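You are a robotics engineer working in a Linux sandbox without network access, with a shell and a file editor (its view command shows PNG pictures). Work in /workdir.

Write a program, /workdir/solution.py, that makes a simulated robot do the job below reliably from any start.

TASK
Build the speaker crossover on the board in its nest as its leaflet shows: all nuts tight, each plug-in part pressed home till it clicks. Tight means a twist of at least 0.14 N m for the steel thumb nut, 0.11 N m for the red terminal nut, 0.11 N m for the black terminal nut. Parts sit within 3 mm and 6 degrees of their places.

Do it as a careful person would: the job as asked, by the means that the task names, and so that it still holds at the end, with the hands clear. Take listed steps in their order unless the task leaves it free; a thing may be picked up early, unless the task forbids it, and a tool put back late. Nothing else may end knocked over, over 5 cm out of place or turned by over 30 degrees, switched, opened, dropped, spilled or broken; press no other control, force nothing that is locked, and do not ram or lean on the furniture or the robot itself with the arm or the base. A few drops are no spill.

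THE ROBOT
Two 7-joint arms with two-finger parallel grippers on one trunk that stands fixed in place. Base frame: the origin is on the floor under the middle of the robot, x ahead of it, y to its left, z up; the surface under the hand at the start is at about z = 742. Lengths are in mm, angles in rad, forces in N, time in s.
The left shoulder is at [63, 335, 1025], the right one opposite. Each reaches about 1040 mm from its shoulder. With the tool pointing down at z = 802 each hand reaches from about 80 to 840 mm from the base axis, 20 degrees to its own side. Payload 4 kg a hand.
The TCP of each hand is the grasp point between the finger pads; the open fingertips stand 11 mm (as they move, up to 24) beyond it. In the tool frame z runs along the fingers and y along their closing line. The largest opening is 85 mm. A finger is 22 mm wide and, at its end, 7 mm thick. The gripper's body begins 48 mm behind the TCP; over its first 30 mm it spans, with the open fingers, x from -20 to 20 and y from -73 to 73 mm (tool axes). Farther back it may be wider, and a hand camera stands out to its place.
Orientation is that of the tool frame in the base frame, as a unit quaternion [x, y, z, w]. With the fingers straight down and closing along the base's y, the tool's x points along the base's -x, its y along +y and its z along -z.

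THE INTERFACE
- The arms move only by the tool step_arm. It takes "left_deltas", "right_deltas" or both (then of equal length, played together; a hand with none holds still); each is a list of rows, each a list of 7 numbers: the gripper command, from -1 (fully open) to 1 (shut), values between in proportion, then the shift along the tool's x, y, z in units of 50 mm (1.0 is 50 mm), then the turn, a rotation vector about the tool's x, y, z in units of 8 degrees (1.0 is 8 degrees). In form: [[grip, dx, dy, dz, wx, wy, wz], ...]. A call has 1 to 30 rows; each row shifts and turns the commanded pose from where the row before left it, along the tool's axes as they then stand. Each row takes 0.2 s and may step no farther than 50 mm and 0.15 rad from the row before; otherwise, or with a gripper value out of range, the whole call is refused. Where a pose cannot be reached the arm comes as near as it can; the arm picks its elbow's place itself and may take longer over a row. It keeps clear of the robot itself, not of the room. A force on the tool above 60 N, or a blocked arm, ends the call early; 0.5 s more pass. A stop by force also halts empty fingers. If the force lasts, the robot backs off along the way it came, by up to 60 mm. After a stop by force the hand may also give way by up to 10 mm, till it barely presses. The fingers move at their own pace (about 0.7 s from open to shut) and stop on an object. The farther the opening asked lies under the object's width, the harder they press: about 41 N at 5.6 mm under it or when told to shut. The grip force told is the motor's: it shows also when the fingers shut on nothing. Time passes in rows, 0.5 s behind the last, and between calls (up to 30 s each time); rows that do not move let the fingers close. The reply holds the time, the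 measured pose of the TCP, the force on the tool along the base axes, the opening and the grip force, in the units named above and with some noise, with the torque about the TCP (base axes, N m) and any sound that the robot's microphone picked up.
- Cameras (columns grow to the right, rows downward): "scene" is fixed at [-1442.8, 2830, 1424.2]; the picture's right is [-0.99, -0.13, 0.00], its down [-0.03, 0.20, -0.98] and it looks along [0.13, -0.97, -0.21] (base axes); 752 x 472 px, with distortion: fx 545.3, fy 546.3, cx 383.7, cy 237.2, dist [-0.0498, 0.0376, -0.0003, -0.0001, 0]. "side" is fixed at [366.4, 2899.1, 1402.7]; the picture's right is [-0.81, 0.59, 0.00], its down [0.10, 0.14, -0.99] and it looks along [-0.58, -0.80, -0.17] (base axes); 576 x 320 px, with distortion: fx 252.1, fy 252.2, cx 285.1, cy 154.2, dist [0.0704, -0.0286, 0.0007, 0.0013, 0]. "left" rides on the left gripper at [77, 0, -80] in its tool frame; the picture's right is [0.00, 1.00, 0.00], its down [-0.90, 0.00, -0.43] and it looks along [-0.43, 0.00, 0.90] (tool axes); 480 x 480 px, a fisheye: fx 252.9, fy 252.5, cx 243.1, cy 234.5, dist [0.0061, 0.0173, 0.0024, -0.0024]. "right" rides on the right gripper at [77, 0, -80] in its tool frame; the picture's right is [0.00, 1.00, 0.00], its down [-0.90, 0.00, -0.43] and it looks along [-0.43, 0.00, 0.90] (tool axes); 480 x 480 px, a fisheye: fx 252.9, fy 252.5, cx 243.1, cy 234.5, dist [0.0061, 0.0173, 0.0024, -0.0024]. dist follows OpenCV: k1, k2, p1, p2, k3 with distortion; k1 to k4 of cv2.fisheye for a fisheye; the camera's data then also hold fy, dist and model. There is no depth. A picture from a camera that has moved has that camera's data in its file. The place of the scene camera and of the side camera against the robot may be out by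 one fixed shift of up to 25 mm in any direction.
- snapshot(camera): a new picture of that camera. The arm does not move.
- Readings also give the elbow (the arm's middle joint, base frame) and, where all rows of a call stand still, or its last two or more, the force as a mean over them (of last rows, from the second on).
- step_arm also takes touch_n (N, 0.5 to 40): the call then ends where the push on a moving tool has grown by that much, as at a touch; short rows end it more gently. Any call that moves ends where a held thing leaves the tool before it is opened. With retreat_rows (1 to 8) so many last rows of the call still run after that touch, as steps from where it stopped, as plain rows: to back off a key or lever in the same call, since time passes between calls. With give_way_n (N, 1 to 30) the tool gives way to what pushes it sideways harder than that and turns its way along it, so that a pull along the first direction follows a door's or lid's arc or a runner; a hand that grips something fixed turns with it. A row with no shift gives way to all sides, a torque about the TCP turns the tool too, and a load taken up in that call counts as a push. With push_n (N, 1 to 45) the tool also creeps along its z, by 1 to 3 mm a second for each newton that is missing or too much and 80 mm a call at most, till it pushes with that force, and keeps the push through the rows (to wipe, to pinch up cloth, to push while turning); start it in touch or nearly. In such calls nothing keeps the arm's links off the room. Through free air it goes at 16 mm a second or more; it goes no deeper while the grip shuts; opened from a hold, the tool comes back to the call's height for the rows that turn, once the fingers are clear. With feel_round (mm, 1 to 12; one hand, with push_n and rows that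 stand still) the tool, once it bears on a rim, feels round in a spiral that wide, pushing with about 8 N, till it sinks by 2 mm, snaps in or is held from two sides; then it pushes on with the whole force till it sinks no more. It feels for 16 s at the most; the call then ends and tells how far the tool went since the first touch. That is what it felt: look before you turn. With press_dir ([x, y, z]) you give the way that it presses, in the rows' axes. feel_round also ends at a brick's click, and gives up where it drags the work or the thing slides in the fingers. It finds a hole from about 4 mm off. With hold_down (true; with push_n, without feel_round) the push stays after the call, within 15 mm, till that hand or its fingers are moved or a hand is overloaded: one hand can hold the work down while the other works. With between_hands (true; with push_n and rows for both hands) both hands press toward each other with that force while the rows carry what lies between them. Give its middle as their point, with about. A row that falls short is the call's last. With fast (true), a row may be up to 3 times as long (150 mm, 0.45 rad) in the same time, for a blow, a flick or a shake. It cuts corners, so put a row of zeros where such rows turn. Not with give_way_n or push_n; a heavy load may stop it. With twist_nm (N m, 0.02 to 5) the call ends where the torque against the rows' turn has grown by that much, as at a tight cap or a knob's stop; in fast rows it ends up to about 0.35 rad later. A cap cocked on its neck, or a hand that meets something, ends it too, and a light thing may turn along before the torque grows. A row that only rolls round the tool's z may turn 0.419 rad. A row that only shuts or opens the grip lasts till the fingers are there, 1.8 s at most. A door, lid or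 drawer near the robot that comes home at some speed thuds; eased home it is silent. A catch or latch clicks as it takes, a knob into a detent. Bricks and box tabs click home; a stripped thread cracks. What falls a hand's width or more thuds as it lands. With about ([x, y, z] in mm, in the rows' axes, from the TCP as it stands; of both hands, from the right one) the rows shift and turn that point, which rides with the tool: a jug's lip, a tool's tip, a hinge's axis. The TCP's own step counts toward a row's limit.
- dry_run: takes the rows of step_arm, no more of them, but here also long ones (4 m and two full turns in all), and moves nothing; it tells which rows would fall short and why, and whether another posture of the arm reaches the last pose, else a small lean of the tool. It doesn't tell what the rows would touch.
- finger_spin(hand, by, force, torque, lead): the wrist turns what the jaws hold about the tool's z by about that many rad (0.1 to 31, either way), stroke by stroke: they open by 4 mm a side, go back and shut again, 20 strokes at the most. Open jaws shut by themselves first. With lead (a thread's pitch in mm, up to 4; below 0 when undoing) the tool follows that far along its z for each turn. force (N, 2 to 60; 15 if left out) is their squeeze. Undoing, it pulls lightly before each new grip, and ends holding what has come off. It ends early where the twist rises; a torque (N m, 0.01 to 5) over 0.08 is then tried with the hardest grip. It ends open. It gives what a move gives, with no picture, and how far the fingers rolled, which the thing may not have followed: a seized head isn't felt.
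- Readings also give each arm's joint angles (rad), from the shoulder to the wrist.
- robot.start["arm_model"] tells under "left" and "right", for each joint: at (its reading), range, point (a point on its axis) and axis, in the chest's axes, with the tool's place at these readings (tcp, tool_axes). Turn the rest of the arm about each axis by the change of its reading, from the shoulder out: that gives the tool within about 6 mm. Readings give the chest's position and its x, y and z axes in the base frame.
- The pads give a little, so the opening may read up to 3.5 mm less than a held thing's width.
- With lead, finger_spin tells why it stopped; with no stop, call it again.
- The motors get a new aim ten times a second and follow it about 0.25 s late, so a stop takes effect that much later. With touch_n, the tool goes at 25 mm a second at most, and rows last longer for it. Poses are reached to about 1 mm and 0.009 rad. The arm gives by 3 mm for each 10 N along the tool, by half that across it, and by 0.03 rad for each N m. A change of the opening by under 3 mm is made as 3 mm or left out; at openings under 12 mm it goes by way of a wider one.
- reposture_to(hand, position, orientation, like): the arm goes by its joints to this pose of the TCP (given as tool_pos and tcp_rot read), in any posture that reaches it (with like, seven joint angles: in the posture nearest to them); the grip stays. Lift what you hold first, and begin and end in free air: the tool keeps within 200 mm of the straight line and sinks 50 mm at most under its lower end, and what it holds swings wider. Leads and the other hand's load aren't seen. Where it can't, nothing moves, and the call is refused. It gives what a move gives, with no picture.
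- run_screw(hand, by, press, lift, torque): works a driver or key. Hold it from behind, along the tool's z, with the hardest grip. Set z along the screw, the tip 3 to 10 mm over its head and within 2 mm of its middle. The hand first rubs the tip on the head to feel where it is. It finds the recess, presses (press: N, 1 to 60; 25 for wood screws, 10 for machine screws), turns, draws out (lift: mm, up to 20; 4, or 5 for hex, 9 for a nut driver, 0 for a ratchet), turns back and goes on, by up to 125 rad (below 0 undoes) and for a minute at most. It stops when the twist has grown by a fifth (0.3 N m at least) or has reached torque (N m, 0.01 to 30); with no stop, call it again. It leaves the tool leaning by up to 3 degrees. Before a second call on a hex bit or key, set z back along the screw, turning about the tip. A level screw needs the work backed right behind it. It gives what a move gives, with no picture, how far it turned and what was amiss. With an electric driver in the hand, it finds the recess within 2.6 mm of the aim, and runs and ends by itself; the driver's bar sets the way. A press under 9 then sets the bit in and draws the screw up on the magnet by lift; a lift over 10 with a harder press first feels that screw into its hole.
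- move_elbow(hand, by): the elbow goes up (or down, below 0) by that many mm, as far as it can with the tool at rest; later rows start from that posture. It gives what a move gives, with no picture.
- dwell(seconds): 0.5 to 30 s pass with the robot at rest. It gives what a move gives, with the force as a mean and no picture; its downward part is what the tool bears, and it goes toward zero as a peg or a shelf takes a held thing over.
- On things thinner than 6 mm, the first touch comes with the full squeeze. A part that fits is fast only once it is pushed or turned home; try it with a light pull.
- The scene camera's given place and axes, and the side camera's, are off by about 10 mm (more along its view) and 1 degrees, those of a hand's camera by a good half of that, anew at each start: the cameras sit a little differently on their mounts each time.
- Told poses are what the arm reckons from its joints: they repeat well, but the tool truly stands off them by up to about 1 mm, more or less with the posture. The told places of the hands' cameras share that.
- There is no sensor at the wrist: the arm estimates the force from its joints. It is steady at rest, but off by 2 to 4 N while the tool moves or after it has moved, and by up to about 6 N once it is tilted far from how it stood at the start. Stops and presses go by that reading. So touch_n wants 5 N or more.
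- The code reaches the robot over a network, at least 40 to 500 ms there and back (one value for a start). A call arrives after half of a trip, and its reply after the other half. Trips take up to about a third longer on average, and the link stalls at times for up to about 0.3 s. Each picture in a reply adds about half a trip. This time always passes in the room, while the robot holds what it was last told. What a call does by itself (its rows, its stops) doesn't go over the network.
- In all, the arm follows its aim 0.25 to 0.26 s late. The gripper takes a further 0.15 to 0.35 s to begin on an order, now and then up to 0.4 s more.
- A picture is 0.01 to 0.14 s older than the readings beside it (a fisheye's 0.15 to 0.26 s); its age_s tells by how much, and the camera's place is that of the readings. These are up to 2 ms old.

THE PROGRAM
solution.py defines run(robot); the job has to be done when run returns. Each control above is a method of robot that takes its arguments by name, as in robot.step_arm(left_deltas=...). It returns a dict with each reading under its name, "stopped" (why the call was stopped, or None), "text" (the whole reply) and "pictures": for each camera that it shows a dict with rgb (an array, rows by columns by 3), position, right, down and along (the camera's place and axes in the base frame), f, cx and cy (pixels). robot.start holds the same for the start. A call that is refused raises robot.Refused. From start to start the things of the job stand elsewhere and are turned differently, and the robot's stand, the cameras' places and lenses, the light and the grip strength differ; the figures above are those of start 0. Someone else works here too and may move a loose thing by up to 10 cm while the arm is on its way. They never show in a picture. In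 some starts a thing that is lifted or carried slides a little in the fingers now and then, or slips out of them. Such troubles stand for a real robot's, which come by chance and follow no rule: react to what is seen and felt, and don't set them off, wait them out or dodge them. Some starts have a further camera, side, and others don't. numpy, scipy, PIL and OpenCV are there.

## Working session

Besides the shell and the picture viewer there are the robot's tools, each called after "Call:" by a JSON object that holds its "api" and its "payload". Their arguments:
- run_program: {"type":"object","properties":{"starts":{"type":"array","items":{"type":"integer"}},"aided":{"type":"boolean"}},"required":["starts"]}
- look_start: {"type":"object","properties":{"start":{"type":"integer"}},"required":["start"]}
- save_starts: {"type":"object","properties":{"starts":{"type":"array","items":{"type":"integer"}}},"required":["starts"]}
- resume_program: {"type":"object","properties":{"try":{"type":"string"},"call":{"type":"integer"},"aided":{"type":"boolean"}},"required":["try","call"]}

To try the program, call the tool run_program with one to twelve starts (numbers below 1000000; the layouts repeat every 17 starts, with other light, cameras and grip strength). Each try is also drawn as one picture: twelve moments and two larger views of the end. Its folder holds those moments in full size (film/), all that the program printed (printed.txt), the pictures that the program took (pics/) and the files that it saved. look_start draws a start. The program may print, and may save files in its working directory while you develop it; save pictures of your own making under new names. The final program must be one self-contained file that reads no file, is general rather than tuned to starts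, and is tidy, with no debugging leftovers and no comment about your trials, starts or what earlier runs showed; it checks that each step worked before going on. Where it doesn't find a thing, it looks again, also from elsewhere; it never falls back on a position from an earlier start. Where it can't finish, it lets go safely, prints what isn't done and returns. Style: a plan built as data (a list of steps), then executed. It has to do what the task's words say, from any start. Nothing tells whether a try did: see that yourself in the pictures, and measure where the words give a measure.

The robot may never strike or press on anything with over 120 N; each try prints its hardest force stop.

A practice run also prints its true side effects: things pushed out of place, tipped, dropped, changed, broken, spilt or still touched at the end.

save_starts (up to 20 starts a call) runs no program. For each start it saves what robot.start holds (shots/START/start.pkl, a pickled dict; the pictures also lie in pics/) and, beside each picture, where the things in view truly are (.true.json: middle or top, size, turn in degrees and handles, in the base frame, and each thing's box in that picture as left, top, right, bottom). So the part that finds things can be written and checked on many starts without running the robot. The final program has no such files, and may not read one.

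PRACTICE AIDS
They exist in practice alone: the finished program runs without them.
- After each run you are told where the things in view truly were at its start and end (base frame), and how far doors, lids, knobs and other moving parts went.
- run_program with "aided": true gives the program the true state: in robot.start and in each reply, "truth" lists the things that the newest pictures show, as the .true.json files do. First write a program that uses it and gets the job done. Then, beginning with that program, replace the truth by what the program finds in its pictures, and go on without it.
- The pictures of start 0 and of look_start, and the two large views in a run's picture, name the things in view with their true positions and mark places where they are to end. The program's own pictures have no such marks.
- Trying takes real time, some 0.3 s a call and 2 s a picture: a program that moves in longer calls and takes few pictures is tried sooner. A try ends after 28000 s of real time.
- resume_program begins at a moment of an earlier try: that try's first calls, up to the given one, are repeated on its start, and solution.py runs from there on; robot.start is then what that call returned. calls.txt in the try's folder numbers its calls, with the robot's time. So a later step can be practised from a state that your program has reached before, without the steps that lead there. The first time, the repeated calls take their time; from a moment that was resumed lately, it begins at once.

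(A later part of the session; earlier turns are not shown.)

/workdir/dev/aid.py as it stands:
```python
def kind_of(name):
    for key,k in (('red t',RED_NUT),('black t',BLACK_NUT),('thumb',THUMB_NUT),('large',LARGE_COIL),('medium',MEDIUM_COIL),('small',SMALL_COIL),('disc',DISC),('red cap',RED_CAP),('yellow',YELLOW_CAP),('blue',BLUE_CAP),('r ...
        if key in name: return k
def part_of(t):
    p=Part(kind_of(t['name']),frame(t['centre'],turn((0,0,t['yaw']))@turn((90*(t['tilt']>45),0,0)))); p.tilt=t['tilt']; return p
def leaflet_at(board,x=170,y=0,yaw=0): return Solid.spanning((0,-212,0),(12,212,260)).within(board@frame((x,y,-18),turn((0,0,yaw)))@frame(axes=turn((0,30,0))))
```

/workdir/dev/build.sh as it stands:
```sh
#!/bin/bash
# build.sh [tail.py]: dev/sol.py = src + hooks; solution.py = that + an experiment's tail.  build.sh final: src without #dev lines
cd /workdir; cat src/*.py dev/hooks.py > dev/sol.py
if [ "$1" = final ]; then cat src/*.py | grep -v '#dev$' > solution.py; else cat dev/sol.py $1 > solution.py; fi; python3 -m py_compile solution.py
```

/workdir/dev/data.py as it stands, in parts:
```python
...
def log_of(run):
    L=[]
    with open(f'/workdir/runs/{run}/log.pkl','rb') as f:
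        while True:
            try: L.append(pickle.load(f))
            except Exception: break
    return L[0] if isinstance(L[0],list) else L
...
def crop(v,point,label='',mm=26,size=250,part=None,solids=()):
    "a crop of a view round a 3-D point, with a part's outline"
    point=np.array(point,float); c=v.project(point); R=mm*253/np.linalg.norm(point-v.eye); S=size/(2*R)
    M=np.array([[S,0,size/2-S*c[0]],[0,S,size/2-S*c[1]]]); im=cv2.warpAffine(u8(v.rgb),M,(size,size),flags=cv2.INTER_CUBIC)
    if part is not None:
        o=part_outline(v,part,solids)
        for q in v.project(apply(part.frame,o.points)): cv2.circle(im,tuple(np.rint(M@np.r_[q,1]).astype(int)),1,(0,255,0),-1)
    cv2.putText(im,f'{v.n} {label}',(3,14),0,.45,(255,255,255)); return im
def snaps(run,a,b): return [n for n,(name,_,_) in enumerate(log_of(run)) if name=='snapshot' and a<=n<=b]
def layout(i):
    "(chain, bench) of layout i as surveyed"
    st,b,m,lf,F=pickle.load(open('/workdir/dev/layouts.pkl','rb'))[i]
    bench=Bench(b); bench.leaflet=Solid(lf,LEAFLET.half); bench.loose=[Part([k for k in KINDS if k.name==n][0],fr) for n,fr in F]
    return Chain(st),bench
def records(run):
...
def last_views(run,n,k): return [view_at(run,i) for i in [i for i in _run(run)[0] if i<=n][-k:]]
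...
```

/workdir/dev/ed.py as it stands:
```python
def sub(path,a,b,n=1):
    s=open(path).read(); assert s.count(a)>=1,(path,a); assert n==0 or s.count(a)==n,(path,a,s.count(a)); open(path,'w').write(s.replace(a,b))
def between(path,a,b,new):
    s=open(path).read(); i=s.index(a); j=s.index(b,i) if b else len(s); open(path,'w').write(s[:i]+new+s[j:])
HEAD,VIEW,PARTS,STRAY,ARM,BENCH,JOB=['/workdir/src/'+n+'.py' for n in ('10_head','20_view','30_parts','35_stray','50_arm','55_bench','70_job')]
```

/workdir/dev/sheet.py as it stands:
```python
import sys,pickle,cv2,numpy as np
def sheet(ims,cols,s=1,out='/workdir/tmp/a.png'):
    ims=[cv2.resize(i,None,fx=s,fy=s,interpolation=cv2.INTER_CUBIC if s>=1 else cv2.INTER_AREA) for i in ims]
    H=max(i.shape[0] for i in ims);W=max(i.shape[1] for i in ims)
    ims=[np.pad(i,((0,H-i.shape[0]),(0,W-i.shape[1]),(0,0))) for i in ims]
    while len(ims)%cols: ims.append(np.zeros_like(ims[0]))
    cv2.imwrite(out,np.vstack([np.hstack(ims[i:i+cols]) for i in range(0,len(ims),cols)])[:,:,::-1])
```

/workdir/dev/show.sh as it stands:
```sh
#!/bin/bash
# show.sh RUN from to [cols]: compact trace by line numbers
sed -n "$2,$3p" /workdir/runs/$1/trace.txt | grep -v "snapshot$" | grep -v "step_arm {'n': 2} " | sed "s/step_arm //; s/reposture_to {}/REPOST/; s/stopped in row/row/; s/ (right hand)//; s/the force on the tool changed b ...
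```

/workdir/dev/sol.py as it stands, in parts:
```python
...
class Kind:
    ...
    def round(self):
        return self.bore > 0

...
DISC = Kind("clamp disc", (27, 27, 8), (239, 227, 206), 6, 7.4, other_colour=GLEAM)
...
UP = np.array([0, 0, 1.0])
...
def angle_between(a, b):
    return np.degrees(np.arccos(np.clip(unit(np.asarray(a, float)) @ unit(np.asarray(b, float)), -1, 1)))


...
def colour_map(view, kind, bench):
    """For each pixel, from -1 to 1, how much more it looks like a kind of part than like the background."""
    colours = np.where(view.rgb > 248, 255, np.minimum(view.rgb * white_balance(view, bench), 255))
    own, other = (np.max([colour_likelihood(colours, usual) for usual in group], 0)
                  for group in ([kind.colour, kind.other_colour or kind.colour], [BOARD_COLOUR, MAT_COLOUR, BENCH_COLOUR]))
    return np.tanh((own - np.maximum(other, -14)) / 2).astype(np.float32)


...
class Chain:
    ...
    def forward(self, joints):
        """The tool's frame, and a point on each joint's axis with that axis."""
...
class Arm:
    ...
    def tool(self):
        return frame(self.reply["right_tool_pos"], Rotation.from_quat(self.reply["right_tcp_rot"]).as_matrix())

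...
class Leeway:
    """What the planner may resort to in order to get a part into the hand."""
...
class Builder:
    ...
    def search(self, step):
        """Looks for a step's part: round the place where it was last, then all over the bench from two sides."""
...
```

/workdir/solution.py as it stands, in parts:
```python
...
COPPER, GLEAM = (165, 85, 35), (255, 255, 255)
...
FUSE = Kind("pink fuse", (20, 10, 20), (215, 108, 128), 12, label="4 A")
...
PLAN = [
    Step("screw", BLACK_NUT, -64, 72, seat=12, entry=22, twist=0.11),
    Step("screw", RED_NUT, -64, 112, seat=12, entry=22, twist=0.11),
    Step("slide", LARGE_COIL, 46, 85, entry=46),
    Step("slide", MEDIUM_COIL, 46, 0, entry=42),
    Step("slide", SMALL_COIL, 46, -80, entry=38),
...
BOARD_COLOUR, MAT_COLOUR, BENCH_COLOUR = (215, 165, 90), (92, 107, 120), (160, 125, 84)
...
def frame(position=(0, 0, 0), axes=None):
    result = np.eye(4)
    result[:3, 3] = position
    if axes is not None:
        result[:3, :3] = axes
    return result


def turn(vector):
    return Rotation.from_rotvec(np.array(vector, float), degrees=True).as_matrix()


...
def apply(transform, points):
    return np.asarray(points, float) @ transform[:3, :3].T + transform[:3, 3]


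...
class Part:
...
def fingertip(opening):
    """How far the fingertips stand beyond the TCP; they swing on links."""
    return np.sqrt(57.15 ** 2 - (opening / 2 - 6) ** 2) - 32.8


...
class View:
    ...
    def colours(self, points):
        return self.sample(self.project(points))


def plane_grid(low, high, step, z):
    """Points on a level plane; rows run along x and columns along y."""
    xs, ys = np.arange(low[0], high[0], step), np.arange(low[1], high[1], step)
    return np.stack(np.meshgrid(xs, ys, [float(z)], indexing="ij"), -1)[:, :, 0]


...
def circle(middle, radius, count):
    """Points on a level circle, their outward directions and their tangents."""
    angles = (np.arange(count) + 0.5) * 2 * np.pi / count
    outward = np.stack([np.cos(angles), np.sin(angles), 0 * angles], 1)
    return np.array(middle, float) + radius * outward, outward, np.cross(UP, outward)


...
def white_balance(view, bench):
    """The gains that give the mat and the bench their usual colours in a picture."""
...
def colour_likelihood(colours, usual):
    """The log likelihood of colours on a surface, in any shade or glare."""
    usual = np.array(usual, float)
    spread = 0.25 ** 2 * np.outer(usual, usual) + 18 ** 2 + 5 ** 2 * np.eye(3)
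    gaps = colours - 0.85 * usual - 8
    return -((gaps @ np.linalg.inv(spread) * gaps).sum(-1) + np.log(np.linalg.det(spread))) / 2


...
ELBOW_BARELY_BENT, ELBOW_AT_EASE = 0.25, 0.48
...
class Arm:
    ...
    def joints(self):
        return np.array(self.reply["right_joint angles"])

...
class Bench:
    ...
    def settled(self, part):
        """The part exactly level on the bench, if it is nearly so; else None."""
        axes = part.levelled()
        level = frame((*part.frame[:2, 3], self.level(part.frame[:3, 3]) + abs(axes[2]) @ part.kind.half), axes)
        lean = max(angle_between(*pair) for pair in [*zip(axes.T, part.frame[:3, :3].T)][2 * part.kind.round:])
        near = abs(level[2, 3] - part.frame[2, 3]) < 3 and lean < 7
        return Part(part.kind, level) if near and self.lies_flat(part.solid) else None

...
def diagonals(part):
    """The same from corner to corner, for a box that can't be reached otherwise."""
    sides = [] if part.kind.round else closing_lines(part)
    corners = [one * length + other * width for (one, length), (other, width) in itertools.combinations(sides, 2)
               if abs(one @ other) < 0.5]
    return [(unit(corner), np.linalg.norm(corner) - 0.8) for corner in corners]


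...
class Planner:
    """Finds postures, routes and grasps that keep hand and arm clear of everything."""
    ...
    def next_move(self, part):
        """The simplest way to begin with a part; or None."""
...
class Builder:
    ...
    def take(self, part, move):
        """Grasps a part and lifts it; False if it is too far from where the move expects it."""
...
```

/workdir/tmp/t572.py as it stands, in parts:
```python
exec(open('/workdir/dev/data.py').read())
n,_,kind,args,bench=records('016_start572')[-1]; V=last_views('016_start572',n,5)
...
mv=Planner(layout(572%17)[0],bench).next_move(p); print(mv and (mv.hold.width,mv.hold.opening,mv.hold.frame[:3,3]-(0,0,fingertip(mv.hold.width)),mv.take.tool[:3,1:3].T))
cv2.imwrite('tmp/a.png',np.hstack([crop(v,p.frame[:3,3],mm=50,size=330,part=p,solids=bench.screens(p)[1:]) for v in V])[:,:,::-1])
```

```bash
cd /workdir && dev/show.sh 018_start595 2011 2030 200; echo; grep -n 'stopped' runs/018_start596/trace.txt | grep -v 'changed by as much\|twist at the wrist' | cut -c1-330; echo;  grep -n 'DROP\|TROUBLE\|lost\|inspected\|FAILED\|STEP\|search' runs/018_start605/trace.txt | sed -n '/STEP 7/,$p' | head -22 | cut -c1-230
```

```text
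   STEP 17 pink fuse
#1608 t4340.5 {n: 3} [505.5,-502.7,863.5] F[0.0,0.7,-1.1] wid=24.8 gri=0.0  
   move <pink fuse [ 690.8 -854.   744.9] top=[-0.35 -0.94 -0.  ] x=-20 [1.49 0.69 0.85 0.91]> 27.48 [-0.6   1.12  0.    0.68  0.31  0.93  2.47] [-0.71  0.53  0.45  2.04 -1.18  0.68 -1.18]
#1609 t4343.6 {n: 1} [505.4,-502.8,863.6] F[0.0,0.8,-1.2] wid=43.5 gri=0.0  
#1610 t4347.3 REPOST [687.5,-847.0,860.9] F[-1.7,1.0,-0.9] wid=43.5 gri=0.1  
   see <pink fuse [ 690.5 -853.7  744.9] top=[-0.38 -0.92 -0.  ] x=-23 []> 0.78 [-0.34 -0.02 -0.13 -0.   -2.34 -0.  ]
#1613 t4351.1 {n: 3} [688.2,-847.0,814.1] F[-0.5,0.3,-0.5] wid=43.5 gri=0.0  
#1614 t4353.6 {n: 8,touch_n: 12} [687.0,-847.4,775.4] F[-1.8,0.9,0.2] wid=43.5 gri=0.1  
   see <pink fuse [ 690.2 -853.6  744.8] top=[-0.38 -0.92 -0.  ] x=-22 []> 0.74 [-0.34 -0.03 -0.04  0.    0.22 -0.  ]
#1617 t4357.9 {n: 4,touch_n: 8} [687.5,-846.7,768.3] F[-2.3,0.5,-0.5] wid=43.5 gri=0.0  
#1618 t4359.9 {n: 1} [687.5,-846.7,768.0] F[-1.2,0.3,-1.8] wid=0.0 gri=29.8  
#1619 t4361.6 {n: 1} [687.4,-846.3,769.2] F[-1.3,0.2,-1.3] wid=44.0 gri=0.1  
   lost
#1620 t4364.1 {n: 7} [686.9,-846.3,860.8] F[-1.4,0.9,-1.5] wid=44.0 gri=0.0  
#1621 t4365.9 {n: 1} [687.1,-846.3,860.9] F[-1.5,0.9,-1.0] wid=85.3 gri=0.2  
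#1622 t4368.6 REPOST [689.6,-741.6,888.3] F[-1.5,1.1,-0.8] wid=85.3 gri=0.1  

824:#661 t1526.6 step_arm {'n': 1} too=[356.0, -306.6, 771.6] con=[0.1, 0.7, 0.9] wid=0.0 gri=37.7 stopped in row 1 (right hand): the held thing left the tool; the commanded pose is now the measured one 
873:#704 t1656.3 step_arm {'n': 1} too=[344.8, -324.5, 773.4] con=[1.4, -0.8, 6.6] wid=0.0 gri=36.6 stopped in row 1 (right hand): the force on the tool passed its limit at 60 N (the readings are from after the 

515:   STEP 7 clamp disc
535:   DROP carry clamp disc [ 568.4  -484.22  817.16]
538:   TROUBLE the clamp disc slipped out
581:   search clamp disc 0 [486.15 -77.99 751.27] [0.26 0.26 0.26 0.25] [-375 -463  400  420]
599:   inspected clamp disc [486.15 -77.99 751.27] <clamp disc [473.4 -67.3 747.9] top=[ 0.17 -0.37  0.91] x=-26 []> 0.15 [0.17 0.77 2.54] ERR [-142.6  282.7  -42.1] tilt 0
600:   search clamp disc 0 [542.15 -77.99 751.27] [0.26 0.26 0.26 0.25] [-375 -463  400  420]
618:   inspected clamp disc [542.15 -77.99 751.27] <clamp disc [544.5 -64.3 746.5] top=[-0.3   0.01  0.95] x=-113 []> 0.12 [0.16 0.69 2.72] ERR [-71.5 285.7 -43.5] tilt 0
619:   search clamp disc 0 [726.15 -78.01 751.27] [0.26 0.26 0.26 0.25] [-375 -463  400  420]
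636:   inspected clamp disc [726.15 -78.01 751.27] <clamp disc [722.9 -69.1 752.4] top=[ 0.01 -0.93  0.38] x=-2 []> 0.14 [0.18 0.82 2.86] ERR [106.9 280.9 -37.6] tilt 0
665:   search clamp disc 0 [498.15 -77.99 751.27] [0.29 0.28 0.28 0.28] [-375 -463  400  420]
683:   inspected clamp disc [498.15 -77.99 751.27] <clamp disc [508.8 -68.  749.7] top=[-0.   -0.83  0.56] x=1 []> 0.14 [0.29 0.89 4.94] ERR [-107.2  282.   -40.3] tilt 0
684:   search clamp disc 0 [534.15 -77.99 751.27] [0.29 0.28 0.28 0.28] [-375 -463  400  420]
701:   inspected clamp disc [534.15 -77.99 751.27] <clamp disc [543.2 -65.9 745.4] top=[-0.15 -0.01  0.99] x=-121 []> 0.15 [0.14 0.77 1.79] ERR [-72.8 284.1 -44.6] tilt 0
702:   search clamp disc 0 [566.15 -77.99 751.27] [0.29 0.28 0.28 0.28] [-375 -463  400  420]
719:   inspected clamp disc [566.15 -77.99 751.27] <clamp disc [578.3 -69.6 741.9] top=[0.04 0.   1.  ] x=-1 []> 0.06 [0.17 0.44 3.88] ERR [-37.7 280.4 -48.1] tilt 0
720:   TROUBLE the clamp disc is not to be found
763:   search clamp disc 0 [478.15 -77.99 751.27] [0.28 0.28 0.27 0.26] [-375 -463  400  420]
781:   inspected clamp disc [478.15 -77.99 751.27] <clamp disc [472.8 -66.1 747.2] top=[ 0.43 -0.34  0.84] x=43 []> 0.06 [0.19 0.83 4.77] ERR [-143.2  283.9  -42.8] tilt 0
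782:   search clamp disc 0 [726.15 -78.01 751.27] [0.28 0.28 0.27 0.26] [-375 -463  400  420]
799:   inspected clamp disc [726.15 -78.01 751.27] <clamp disc [721.8 -69.1 752.9] top=[ 0.01 -0.92  0.38] x=-2 []> 0.11 [0.12 0.8  2.38] ERR [105.8 280.9 -37.1] tilt 0
800:   search clamp disc 0 [542.15 -77.99 751.27] [0.28 0.28 0.27 0.26] [-375 -463  400  420]
819:   inspected clamp disc [542.15 -77.99 751.27] <clamp disc [544.9 -68.  743.6] top=[-0.08 -0.04  1.  ] x=-85 []> 0.12 [0.16 0.72 2.8 ] ERR [-71.1 282.  -46.4] tilt 0
```

```bash
cd /workdir && dev/show.sh 018_start596 808 880 190 | grep -v 'REPOST'; cat > tmp/t605.py <<'E'
exec(open('/workdir/dev/data.py').read())
run='018_start605'; R=[r for r in records(run) if r[1]=='search' and r[2] is DISC]; n=R[-18][0] if len(R)>17 else R[0][0]
S=snaps(run,0,10**6); L=log_of(run); print([r[0] for r in R][:6])
n0=[r[0] for r in R if len(r[4].done)==7][0]; bench=[r[4] for r in R if r[0]==n0][0]
V=last_views(run,n0,13)[:4]; P=np.array([577,-483,767.])
row=[crop(v,P,mm=45,size=300) for v in V]
def cm(v):
    import copy; w=copy.copy(v); w.rgb=np.repeat((colour_map(v,DISC,bench)[...,None]+1)*127,3,2); return w
row2=[crop(cm(v),P,mm=45,size=300) for v in V]
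run='018_start595'; n=[r[0] for r in records(run) if r[1]=='inspected'][-1]; W=last_views(run,n,11)
row3=[crop(v,(692,-865,745),mm=50,size=300) for v in (W[0],W[1],W[-2],W[-1])]
run='018_start596'; W=last_views(run,704,4)
row4=[crop(v,(350,-318,745),mm=50,size=300) for v in W]
cv2.imwrite('tmp/a.png',np.vstack([np.hstack(r) for r in (row,row2,row3,row4)])[:,:,::-1])
E
python3 tmp/t605.py
```

```text
   inspected clamp disc [ 358.07 -310.77  744.51] <clamp disc [ 358.1 -311.   744.6] top=[0.01 0.01 1.  ] x=-159 []> 0.77 [ 0.8  -0.16  0.  ] ERR [-0.9  0.   0.6] tilt 180
   move <clamp disc [ 358.1 -311.   744.5] top=[0. 0. 1.] x=-159 []> 27 [-0.36  0.42 -0.9   2.29  0.88  0.81 -2.32] [ 0.41  0.6   0.    1.7   0.35  0.87 -1.77]
#652 t1509.7 {n: 1} [321.2,-310.6,805.9] F[-0.4,1.2,0.4] wid=42.8 gri=0.1  
   see <clamp disc [ 357.8 -310.8  744.5] top=[0. 0. 1.] x=-159 []> 0.82 [ 0.27 -0.31  0.   -0.    0.    0.  ] ERR [-1.2  0.2  0.5]
#656 t1519.5 {n: 3} [355.4,-306.8,812.8] F[-0.6,0.8,2.3] wid=42.8 gri=0.2  
#657 t1521.8 {n: 8,touch_n: 12} [356.5,-307.7,775.7] F[-0.2,0.9,0.9] wid=42.8 gri=0.0  
   see <clamp disc [ 357.7 -311.1  744.5] top=[0. 0. 1.] x=-160 []> 0.76 [ 0.19  0.24  0.   -0.    0.   -0.61] ERR [-1.3 -0.1  0.5]
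#660 t1524.6 {n: 4,touch_n: 8} [356.2,-307.3,769.4] F[-1.2,0.4,0.7] wid=42.8 gri=0.0  
#661 t1526.6 {n: 1} [356.0,-306.6,771.6] F[0.1,0.7,0.9] wid=0.0 gri=37.7 row 1: the held thing left the tool
#662 t1528.1 {n: 1} [356.1,-306.4,771.1] F[-1.4,1.0,0.1] wid=43.2 gri=0.0  
   lost
#663 t1530.2 {n: 7} [355.6,-306.3,864.2] F[-0.1,0.6,-0.3] wid=43.2 gri=0.0  
#664 t1532.1 {n: 1} [355.8,-306.2,864.4] F[0.3,0.4,-0.4] wid=85.1 gri=0.0  
   search clamp disc 1 [ 339.25 -328.13  744.49] [0.21 0.17] [-371.59  -36.32  -51.59  283.68]
#677 t1572.5 {n: 1} [359.6,-311.4,893.3] F[-1.0,0.6,-0.3] wid=85.1 gri=0.0  
   inspected clamp disc [ 339.25 -328.13  744.49] <clamp disc [ 339.5 -328.3  744.8] top=[0. 0. 1.] x=113 []> 0.85 [0.82 0.13 0.  ] ERR [-0.5  0.7  0.8] tilt 180
   move <clamp disc [ 339.5 -328.3  744.5] top=[0. 0. 1.] x=113 []> 27 [ 0.11  0.4   0.    2.08  0.12  0.9  -2.85] [ 0.28  0.78  0.    1.33  0.06  1.29 -2.95]
#695 t1636.7 {n: 1} [302.6,-328.4,806.6] F[-1.3,0.4,1.6] wid=43.2 gri=0.0  
   see <clamp disc [ 339.6 -328.   744.5] top=[0. 0. 1.] x=113 []> 0.8 [ 0.21 -0.23  0.   -0.    0.    0.  ] ERR [-0.4  1.   0.5]
#699 t1649.6 {n: 3} [342.5,-325.9,814.2] F[-0.8,0.8,1.9] wid=43.2 gri=0.0  
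#700 t1651.8 {n: 8,touch_n: 12} [343.1,-326.8,775.7] F[-0.1,1.0,2.3] wid=43.2 gri=0.1  
   see <clamp disc [ 339.1 -328.   744.5] top=[0. 0. 1.] x=113 []> 0.69 [ 0.16  0.5  -0.   -0.    0.   -0.03] ERR [-0.9  1.   0.5]
#703 t1654.6 {n: 4,touch_n: 8} [343.0,-325.0,769.5] F[-0.4,-0.4,2.4] wid=43.2 gri=0.2  
#704 t1656.3 {n: 1} [344.8,-324.5,773.4] F[1.4,-0.8,6.6] wid=0.0 gri=36.6 row 1: the force on the tool passed its limit at 60 N (the readings are from after the 
#705 t1657.7 {n: 1} [344.1,-324.8,773.8] F[0.1,0.3,0.7] wid=42.8 gri=0.0  
   lost
#706 t1659.6 {n: 6} [343.9,-324.4,864.2] F[-0.9,0.3,0.0] wid=42.8 gri=0.0  
#707 t1661.5 {n: 1} [344.0,-324.4,864.0] F[-0.9,0.3,-0.1] wid=85.1 gri=0.1  
[449, 466, 483, 527, 544, 560]
```

View /workdir/tmp/a.png

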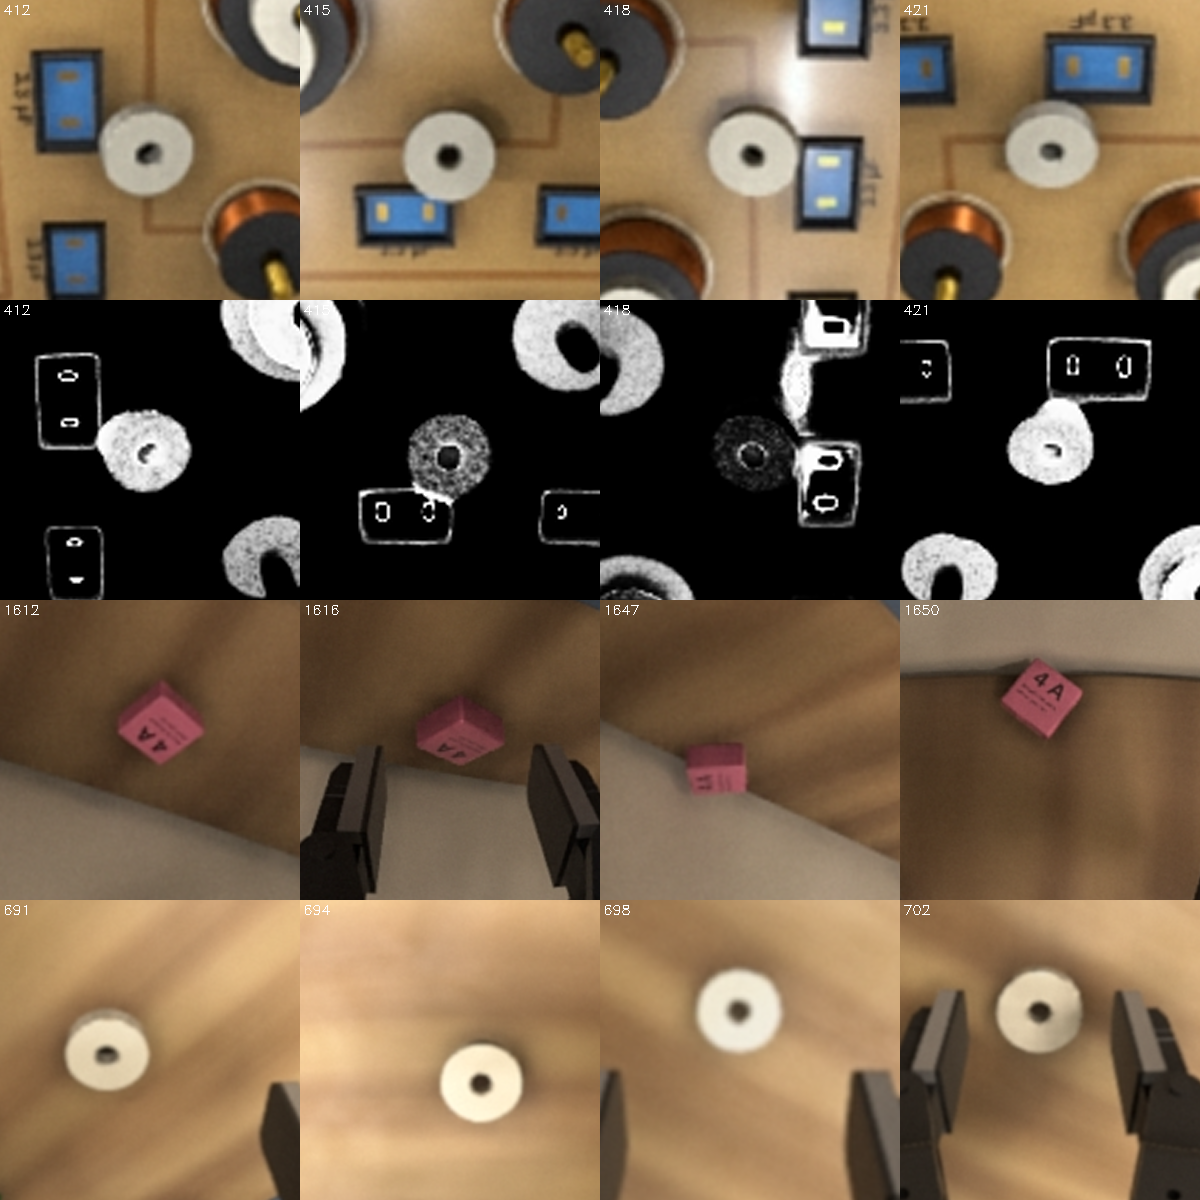

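```bash
cd /workdir && cat > tmp/t_grasps.py <<'E'
import sys;sys.path.insert(0,'/workdir/dev')
from data import *
import re,collections
ch=layout(0)[0]; S=collections.defaultdict(list)
for f in sorted(glob.glob('/workdir/runs/01[3568]_*/trace.txt')+glob.glob('/workdir/runs/02*/trace.txt')):
    L=open(f).read().split('\n')
    for i,l in enumerate(L):
        m=re.match(r'\s+move <(.*?) \[(.*?)\] top=\[(.*?)\].*> ([\d.]+) \[(.*?)\] (.*)',l)
        if not m: continue
        name,w=m[1],float(m[4]); tool=ch.forward(np.array(m[5].split(),float))[0]; tilt=round(angle_between(tool[:3,2],-UP)); sees=0; res=None
        for k in range(i+1,min(i+40,len(L))):
            if L[k].strip().startswith(('move','lost','TROUBLE')): break
            sees+=L[k].strip().startswith('see ')
            g=re.search(r"'n': 1} .*wid=([\d.]+) gri=([\d.]+)",L[k])
            if sees==2 and g: res=float(g[1]); break
        if res is None: continue
        diag=w!=round(w); grp='disc' if 'disc' in name else 'nut' if 'nut' in name else 'coil' if 'coil' in name else 'box'
        S[(grp,'diag' if diag else '',min((0,15,28,38,52),key=lambda t:abs(t-tilt)))].append((abs(res-w+.3)<=1.3,f[18:26].replace('start','')+f[26:29],name[:8],w,res,m[2]))
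for k in sorted(S):
    print(k,len(S[k]),'failed',[s[1:] for s in S[k] if not s[0]][:6])
    if k[1]: print('      ok',[s[1:5] for s in S[k] if s[0]])
E
python3 tmp/t_grasps.py; for r in 013_start544 015_start561 016_start578; do grep 'move <pink' runs/$r/trace.txt | cut -c1-200; done
```

```text
('box', '', 0) 638 failed [('568/tr', 'white re', 34.0, 0.0, ' 580.2 -444.8  766.2'), ('568/tr', 'white re', 34.0, 0.0, ' 579.5 -454.7  766. ')]
('box', '', 15) 39 failed [('568/tr', 'white re', 18.0, 0.0, ' 573.1 -437.1  780.2'), ('568/tr', 'white re', 34.0, 0.0, ' 579.3 -459.8  766.4')]
('box', '', 28) 83 failed []
('box', '', 38) 396 failed []
('box', '', 52) 51 failed []
('box', 'diag', 0) 1 failed []
      ok [('600/tr', 'blue cap', 27.85, 28.4)]
('box', 'diag', 28) 5 failed [('595/tr', 'pink fus', 27.48, 0.0, ' 690.8 -854.   744.9')]
      ok [('544/tr', 'pink fus', 27.48, 28.1), ('561/tr', 'pink fus', 27.48, 28.0), ('573/tr', 'white re', 37.67, 38.5), ('578/tr', 'pink fus', 27.48, 28.0)]
('coil', '', 0) 167 failed []
('coil', '', 15) 15 failed []
('coil', '', 28) 2 failed []
('coil', '', 38) 2 failed []
('coil', '', 52) 1 failed []
('disc', '', 0) 160 failed []
('disc', '', 15) 16 failed [('577/tr', 'clamp di', 27.0, 0.0, ' 746.  -133.6  746.4'), ('596/tr', 'clamp di', 27.0, 0.0, ' 358.1 -311.   744.5'), ('596/tr', 'clamp di', 27.0, 0.0, ' 339.5 -328.3  744.5')]
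('disc', '', 28) 1 failed []
('disc', '', 38) 3 failed []
('nut', '', 0) 289 failed [('595/tr', 'red term', 20.0, 0.0, ' 460.  -544.5  750.9')]
('nut', '', 15) 33 failed []
('nut', '', 28) 20 failed [('543/tr', 'black te', 20.0, 0.0, ' 394.  -632.6  750.2')]
('nut', '', 38) 30 failed [('544/tr', 'steel th', 22.0, 20.3, ' 331.5 -276.2  747.3')]
('nut', '', 52) 2 failed []
   move <pink fuse [ 691.  -855.   745.6] top=[-0.35 -0.94 -0.  ] x=-21 [1.48 0.71 0.83 0.97]> 27.48 [-0.6   1.13  0.    0.67  0.31  0.94  2.46] [-0.71  0.53  0.45  2.04 -1.17  0.68 -1.19]
   move <pink fuse [ 410.5 -675.2  745.5] top=[ 0.65 -0.76  0.  ] x=40 []> 20 [-0.8   1.08  0.    0.81 -0.03  1.81 -0.06] [-0.72  0.96  0.9   2.36 -1.9   1.65  2.84]
   move <pink fuse [ 293.  -556.6  745.6] top=[-0.6  -0.8   0.01] x=-37 []> 20 [-0.99  0.64  0.45  1.99 -0.76  1.24 -0.28] [-0.17  0.76  0.    1.92  1.14  1.03 -2.6 ]
   move <pink fuse [ 409.1 -653.6  750.6] top=[-0. -0.  1.] x=-15 []> 10 [-0.75  0.59  0.    1.67  0.    0.88  0.48] None
   move <pink fuse [ 691.4 -857.8  745.4] top=[-0.33 -0.94 -0.  ] x=-19 [1.44 0.72 0.78 0.92]> 27.48 [-0.61  1.13  0.    0.67  0.29  0.93  2.5 ] [-0.93  0.49 -0.45  2.15  1.38  0.46  1.34]
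   move <pink fuse [ 411.2 -654.1  745.4] top=[-0.28 -0.96  0.  ] x=-16 []> 20 [-1.03  0.86  0.    1.3  -0.41  1.39 -0.67] [-0.12  0.84  0.    1.91  1.19  1.12 -2.7 ]
   move <pink fuse [ 410.  -656.3  750.4] top=[0. 0. 1.] x=-17 []> 10 [-0.75  0.59  0.    1.66  0.    0.88  0.46] None
   move <pink fuse [ 691.4 -855.4  745. ] top=[-0.38 -0.93 -0.  ] x=-22 [1.51 0.72 0.84 0.98]> 27.48 [-0.59  1.14  0.    0.65  0.32  0.96  2.43] [-0.9   0.5  -0.45  2.14  1.35  0.5   1.3 ]
   move <pink fuse [ 410.2 -653.5  745. ] top=[-0.3  -0.95  0.  ] x=-18 []> 20 [-1.03  0.85  0.    1.32 -0.42  1.38 -0.68] [-1.07  0.94  0.45  1.72 -1.21  1.53  2.75]
   move <pink fuse [ 410.5 -653.9  750. ] top=[0. 0. 1.] x=124 []> 10 [-0.75  0.59  0.    1.67 -0.    0.88 -0.24] None
```

```bash
cd /workdir && cp -r src tmp/src_018 && python3 - <<'E'
exec(open('dev/ed.py').read())
between(BENCH,'''    shifts: int       ''','''class Planner:''','''    shifts: int                         # how often the part may be set down without being turned
    least_bend: float = ELBOW_BARELY_BENT
    tight: bool = False                 # whether the jaws may go in with little room, and well off the part's middle
    by_corners: bool = False
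    overlap: float = 4.5                # of the fingertips and the part, at the least


LEEWAYS = [Leeway(0, ELBOW_AT_EASE), Leeway(1, ELBOW_AT_EASE), Leeway(1), Leeway(2), Leeway(1, tight=True),
           *(Leeway(1, tight=True, by_corners=True, overlap=overlap) for overlap in (4.5, 3, 2))]


''')
between(BENCH,'''        tilts, asides = (0, 15''','''            choices = [(line, width, tilt, [(floor''','''        tilts, asides = (0, 15, -15, 28, -28, 40, 52), (0, 4, -4, 8, -8, 12, -12) if tight else (0, 5, -5)
        floors = (2, 4.5, 5.8, 10, 15, 20) if tight or not self.bench.settled(part) else (2,)
        corners = diagonals(part) * self.leeway.by_corners
        for aside, tilt, (line, width) in [*itertools.product(asides, tilts, lines), *itertools.product(asides, tilts, corners)]:
''')
E
dev/build.sh final; cp tmp/solution_017.py solution.py; cat > tmp/t_fuse.py <<'E'
import sys;sys.path.insert(0,'/workdir/dev')
from data import *
def show(ch,b,p):
    pl=Planner(ch,b); t=time.time(); mv=pl.next_move(p)
    print(p.kind.name,p.frame[:3,3].round(),mv and (pl.leeway,round(mv.hold.width,1),mv.hold.opening,'tilt',round(angle_between(mv.take.tool[:3,2],-UP)),(mv.hold.frame[:3,3]-(0,0,fingertip(mv.hold.width))).round(1),mv.take.joints.round(2)),round(time.time()-t))
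ch,b=layout(0)
for step in PLAN[:17]: b.loose.remove(next(p for p in b.loose if p.kind is step.kind)); b.done.append(step)
p=next(p for p in b.loose if p.kind is FUSE); show(ch,b,p)
p.frame=frame((694.6,-882.5,745)+b.board[:3,3]*0,turn((0,0,-16))@p.frame[:3,:3]); show(ch,b,p)
for n,what,kind,args,b in records('018_start596'):
    if what=='inspected' and kind is DISC:
        p=b.settled(Part(DISC,frame(args[0])))
        if p: b.loose.append(p); show(layout(596%17)[0],b,p)
E
python3 tmp/t_fuse.py; cat > tmp/t605b.py <<'E'
exec(open('/workdir/dev/data.py').read())
run='018_start605'; r=[r for r in records(run) if r[0]==449][0]; bench=r[4]
for v in last_views(run,449,13)[:4]:
    pts=circle((577,-483,771),9,12)[0]; c=np.median(v.colours(pts),0); wb=white_balance(v,bench)
    print(c,wb,c*wb,[colour_likelihood(c*wb,u).round(1) for u in (DISC.colour,GLEAM,BOARD_COLOUR,MAT_COLOUR,BENCH_COLOUR)], np.median(v.colours(apply(bench.board,plane_grid((15,-60),(25,60),4,0).reshape(-1,3))),0)*wb)
E
python3 tmp/t605b.py
```

```text
pink fuse [ 690. -856.  745.] (Leeway(shifts=1, least_bend=0.25, tight=True, by_corners=True, overlap=4.5), np.float64(27.5), 34, 'tilt', 52, array([-8.3,  0. , -1.5]), array([-0.52,  1.01,  0.  ,  1.26,  1.44,  0.47, -1.84])) 4
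pink fuse [ 695. -882.  745.] None 4
clamp disc [ 358. -311.  745.] (Leeway(shifts=1, least_bend=0.48, tight=False, by_corners=False, overlap=4.5), 27, 43, 'tilt', 52, array([-9.1, -0. , -0.9]), array([-0.56,  0.77,  0.  ,  1.92, -0.6 ,  1.27,  2.82])) 7
clamp disc [ 339. -328.  745.] (Leeway(shifts=1, least_bend=0.48, tight=False, by_corners=False, overlap=4.5), 27, 43, 'tilt', 52, array([-9.1,  0. , -0.9]), array([-1.02,  0.79, -0.45,  2.03, -0.41,  1.04,  2.58])) 7
clamp disc [ 336. -328.  745.] (Leeway(shifts=1, least_bend=0.48, tight=False, by_corners=False, overlap=4.5), 27, 43, 'tilt', 52, array([-9.1,  0. , -0.9]), array([-1.02,  0.79, -0.45,  2.04, -0.41,  1.03,  2.58])) 7
clamp disc [ 586. -271.  747.] (Leeway(shifts=0, least_bend=0.48, tight=False, by_corners=False, overlap=4.5), 27, 43, 'tilt', 0, array([ 0.,  0., -2.]), array([0.11, 0.69, 0.  , 1.47, 0.  , 0.98, 1.2 ])) 0
[186.64 181.85 163.7 ] [1.22 1.21 1.1 ] [228.39 219.6  180.2 ] [np.float64(-12.6), np.float64(-34.3), np.float64(-34.0), np.float64(-80.4), np.float64(-26.4)] [202.53 162.8   94.54]
[187.92 182.65 165.57] [1.18 1.13 1.01] [221.95 206.23 167.04] [np.float64(-15.0), np.float64(-40.0), np.float64(-27.0), np.float64(-84.9), np.float64(-20.1)] [194.76 156.28 109.05]
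[211.51 205.24 189.  ] [1.06 0.98 0.87] [223.32 200.99 165.21] [np.float64(-16.1), np.float64(-42.4), np.float64(-25.0), np.float64(-87.9), np.float64(-17.8)] [196.03 154.74 107.39]
[198.5  193.3  174.25] [1.27 1.23 1.14] [251.46 238.18 199.03] [np.float64(-12.6), np.float64(-37.7), np.float64(-38.6), np.float64(-93.3), np.float64(-29.5)] [232.64 185.28 109.89]
```

```bash
cd /workdir && wc -l src/*.py && ls tmp/*.py | head -100
```

```text
  313 src/10_head.py
  236 src/20_view.py
  228 src/30_parts.py
  100 src/35_stray.py
  220 src/50_arm.py
  430 src/55_bench.py
  417 src/70_job.py
 1944 total
tmp/a1.py
tmp/a2.py
tmp/a3.py
tmp/a4.py
tmp/a5.py
tmp/a6.py
tmp/a7.py
tmp/blk.py
tmp/botv.py
tmp/cal11.py
tmp/cases.py
tmp/dbg.py
tmp/dbg1.py
tmp/dbg2.py
tmp/drops.py
tmp/e.py
tmp/e1.py
tmp/e2.py
tmp/e3.py
tmp/e4.py
tmp/find11.py
tmp/fuzz.py
tmp/hold11.py
tmp/holdv.py
tmp/ikchk.py
tmp/ins_lib.py
tmp/insp.py
tmp/insp_data.py
tmp/l1.py
tmp/l2.py
tmp/l3.py
tmp/l4.py
tmp/l5.py
tmp/lab_data.py
tmp/lab_show.py
tmp/lab_t.py
tmp/lab_t2.py
tmp/lab_t3.py
tmp/lay.py
tmp/mask.py
tmp/miss.py
tmp/mv.py
tmp/mv2.py
tmp/nest.py
tmp/nutc.py
tmp/nutv.py
tmp/plan_all.py
tmp/rep.py
tmp/rep2.py
tmp/rep3.py
tmp/rep4.py
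tmp/rimfit.py
tmp/solution_014.py
tmp/solution_017.py
tmp/st.py
tmp/t1.py
tmp/t1265.py
tmp/t2.py
tmp/t3.py
tmp/t4.py
tmp/t572.py
tmp/t590.py
tmp/t590b.py
tmp/t605.py
tmp/t605b.py
tmp/t_drops.py
tmp/t_foot.py
tmp/t_foot2.py
tmp/t_fuse.py
tmp/t_grasps.py
tmp/t_insp.py
tmp/t_nuts.py
tmp/t_reach.py
tmp/t_spin.py
tmp/t_spots.py
tmp/v.py
tmp/v1.py
tmp/v2.py
tmp/v3.py
tmp/v4.py
tmp/v5.py
tmp/v6.py
tmp/v7.py
tmp/v8.py
tmp/why.py
```

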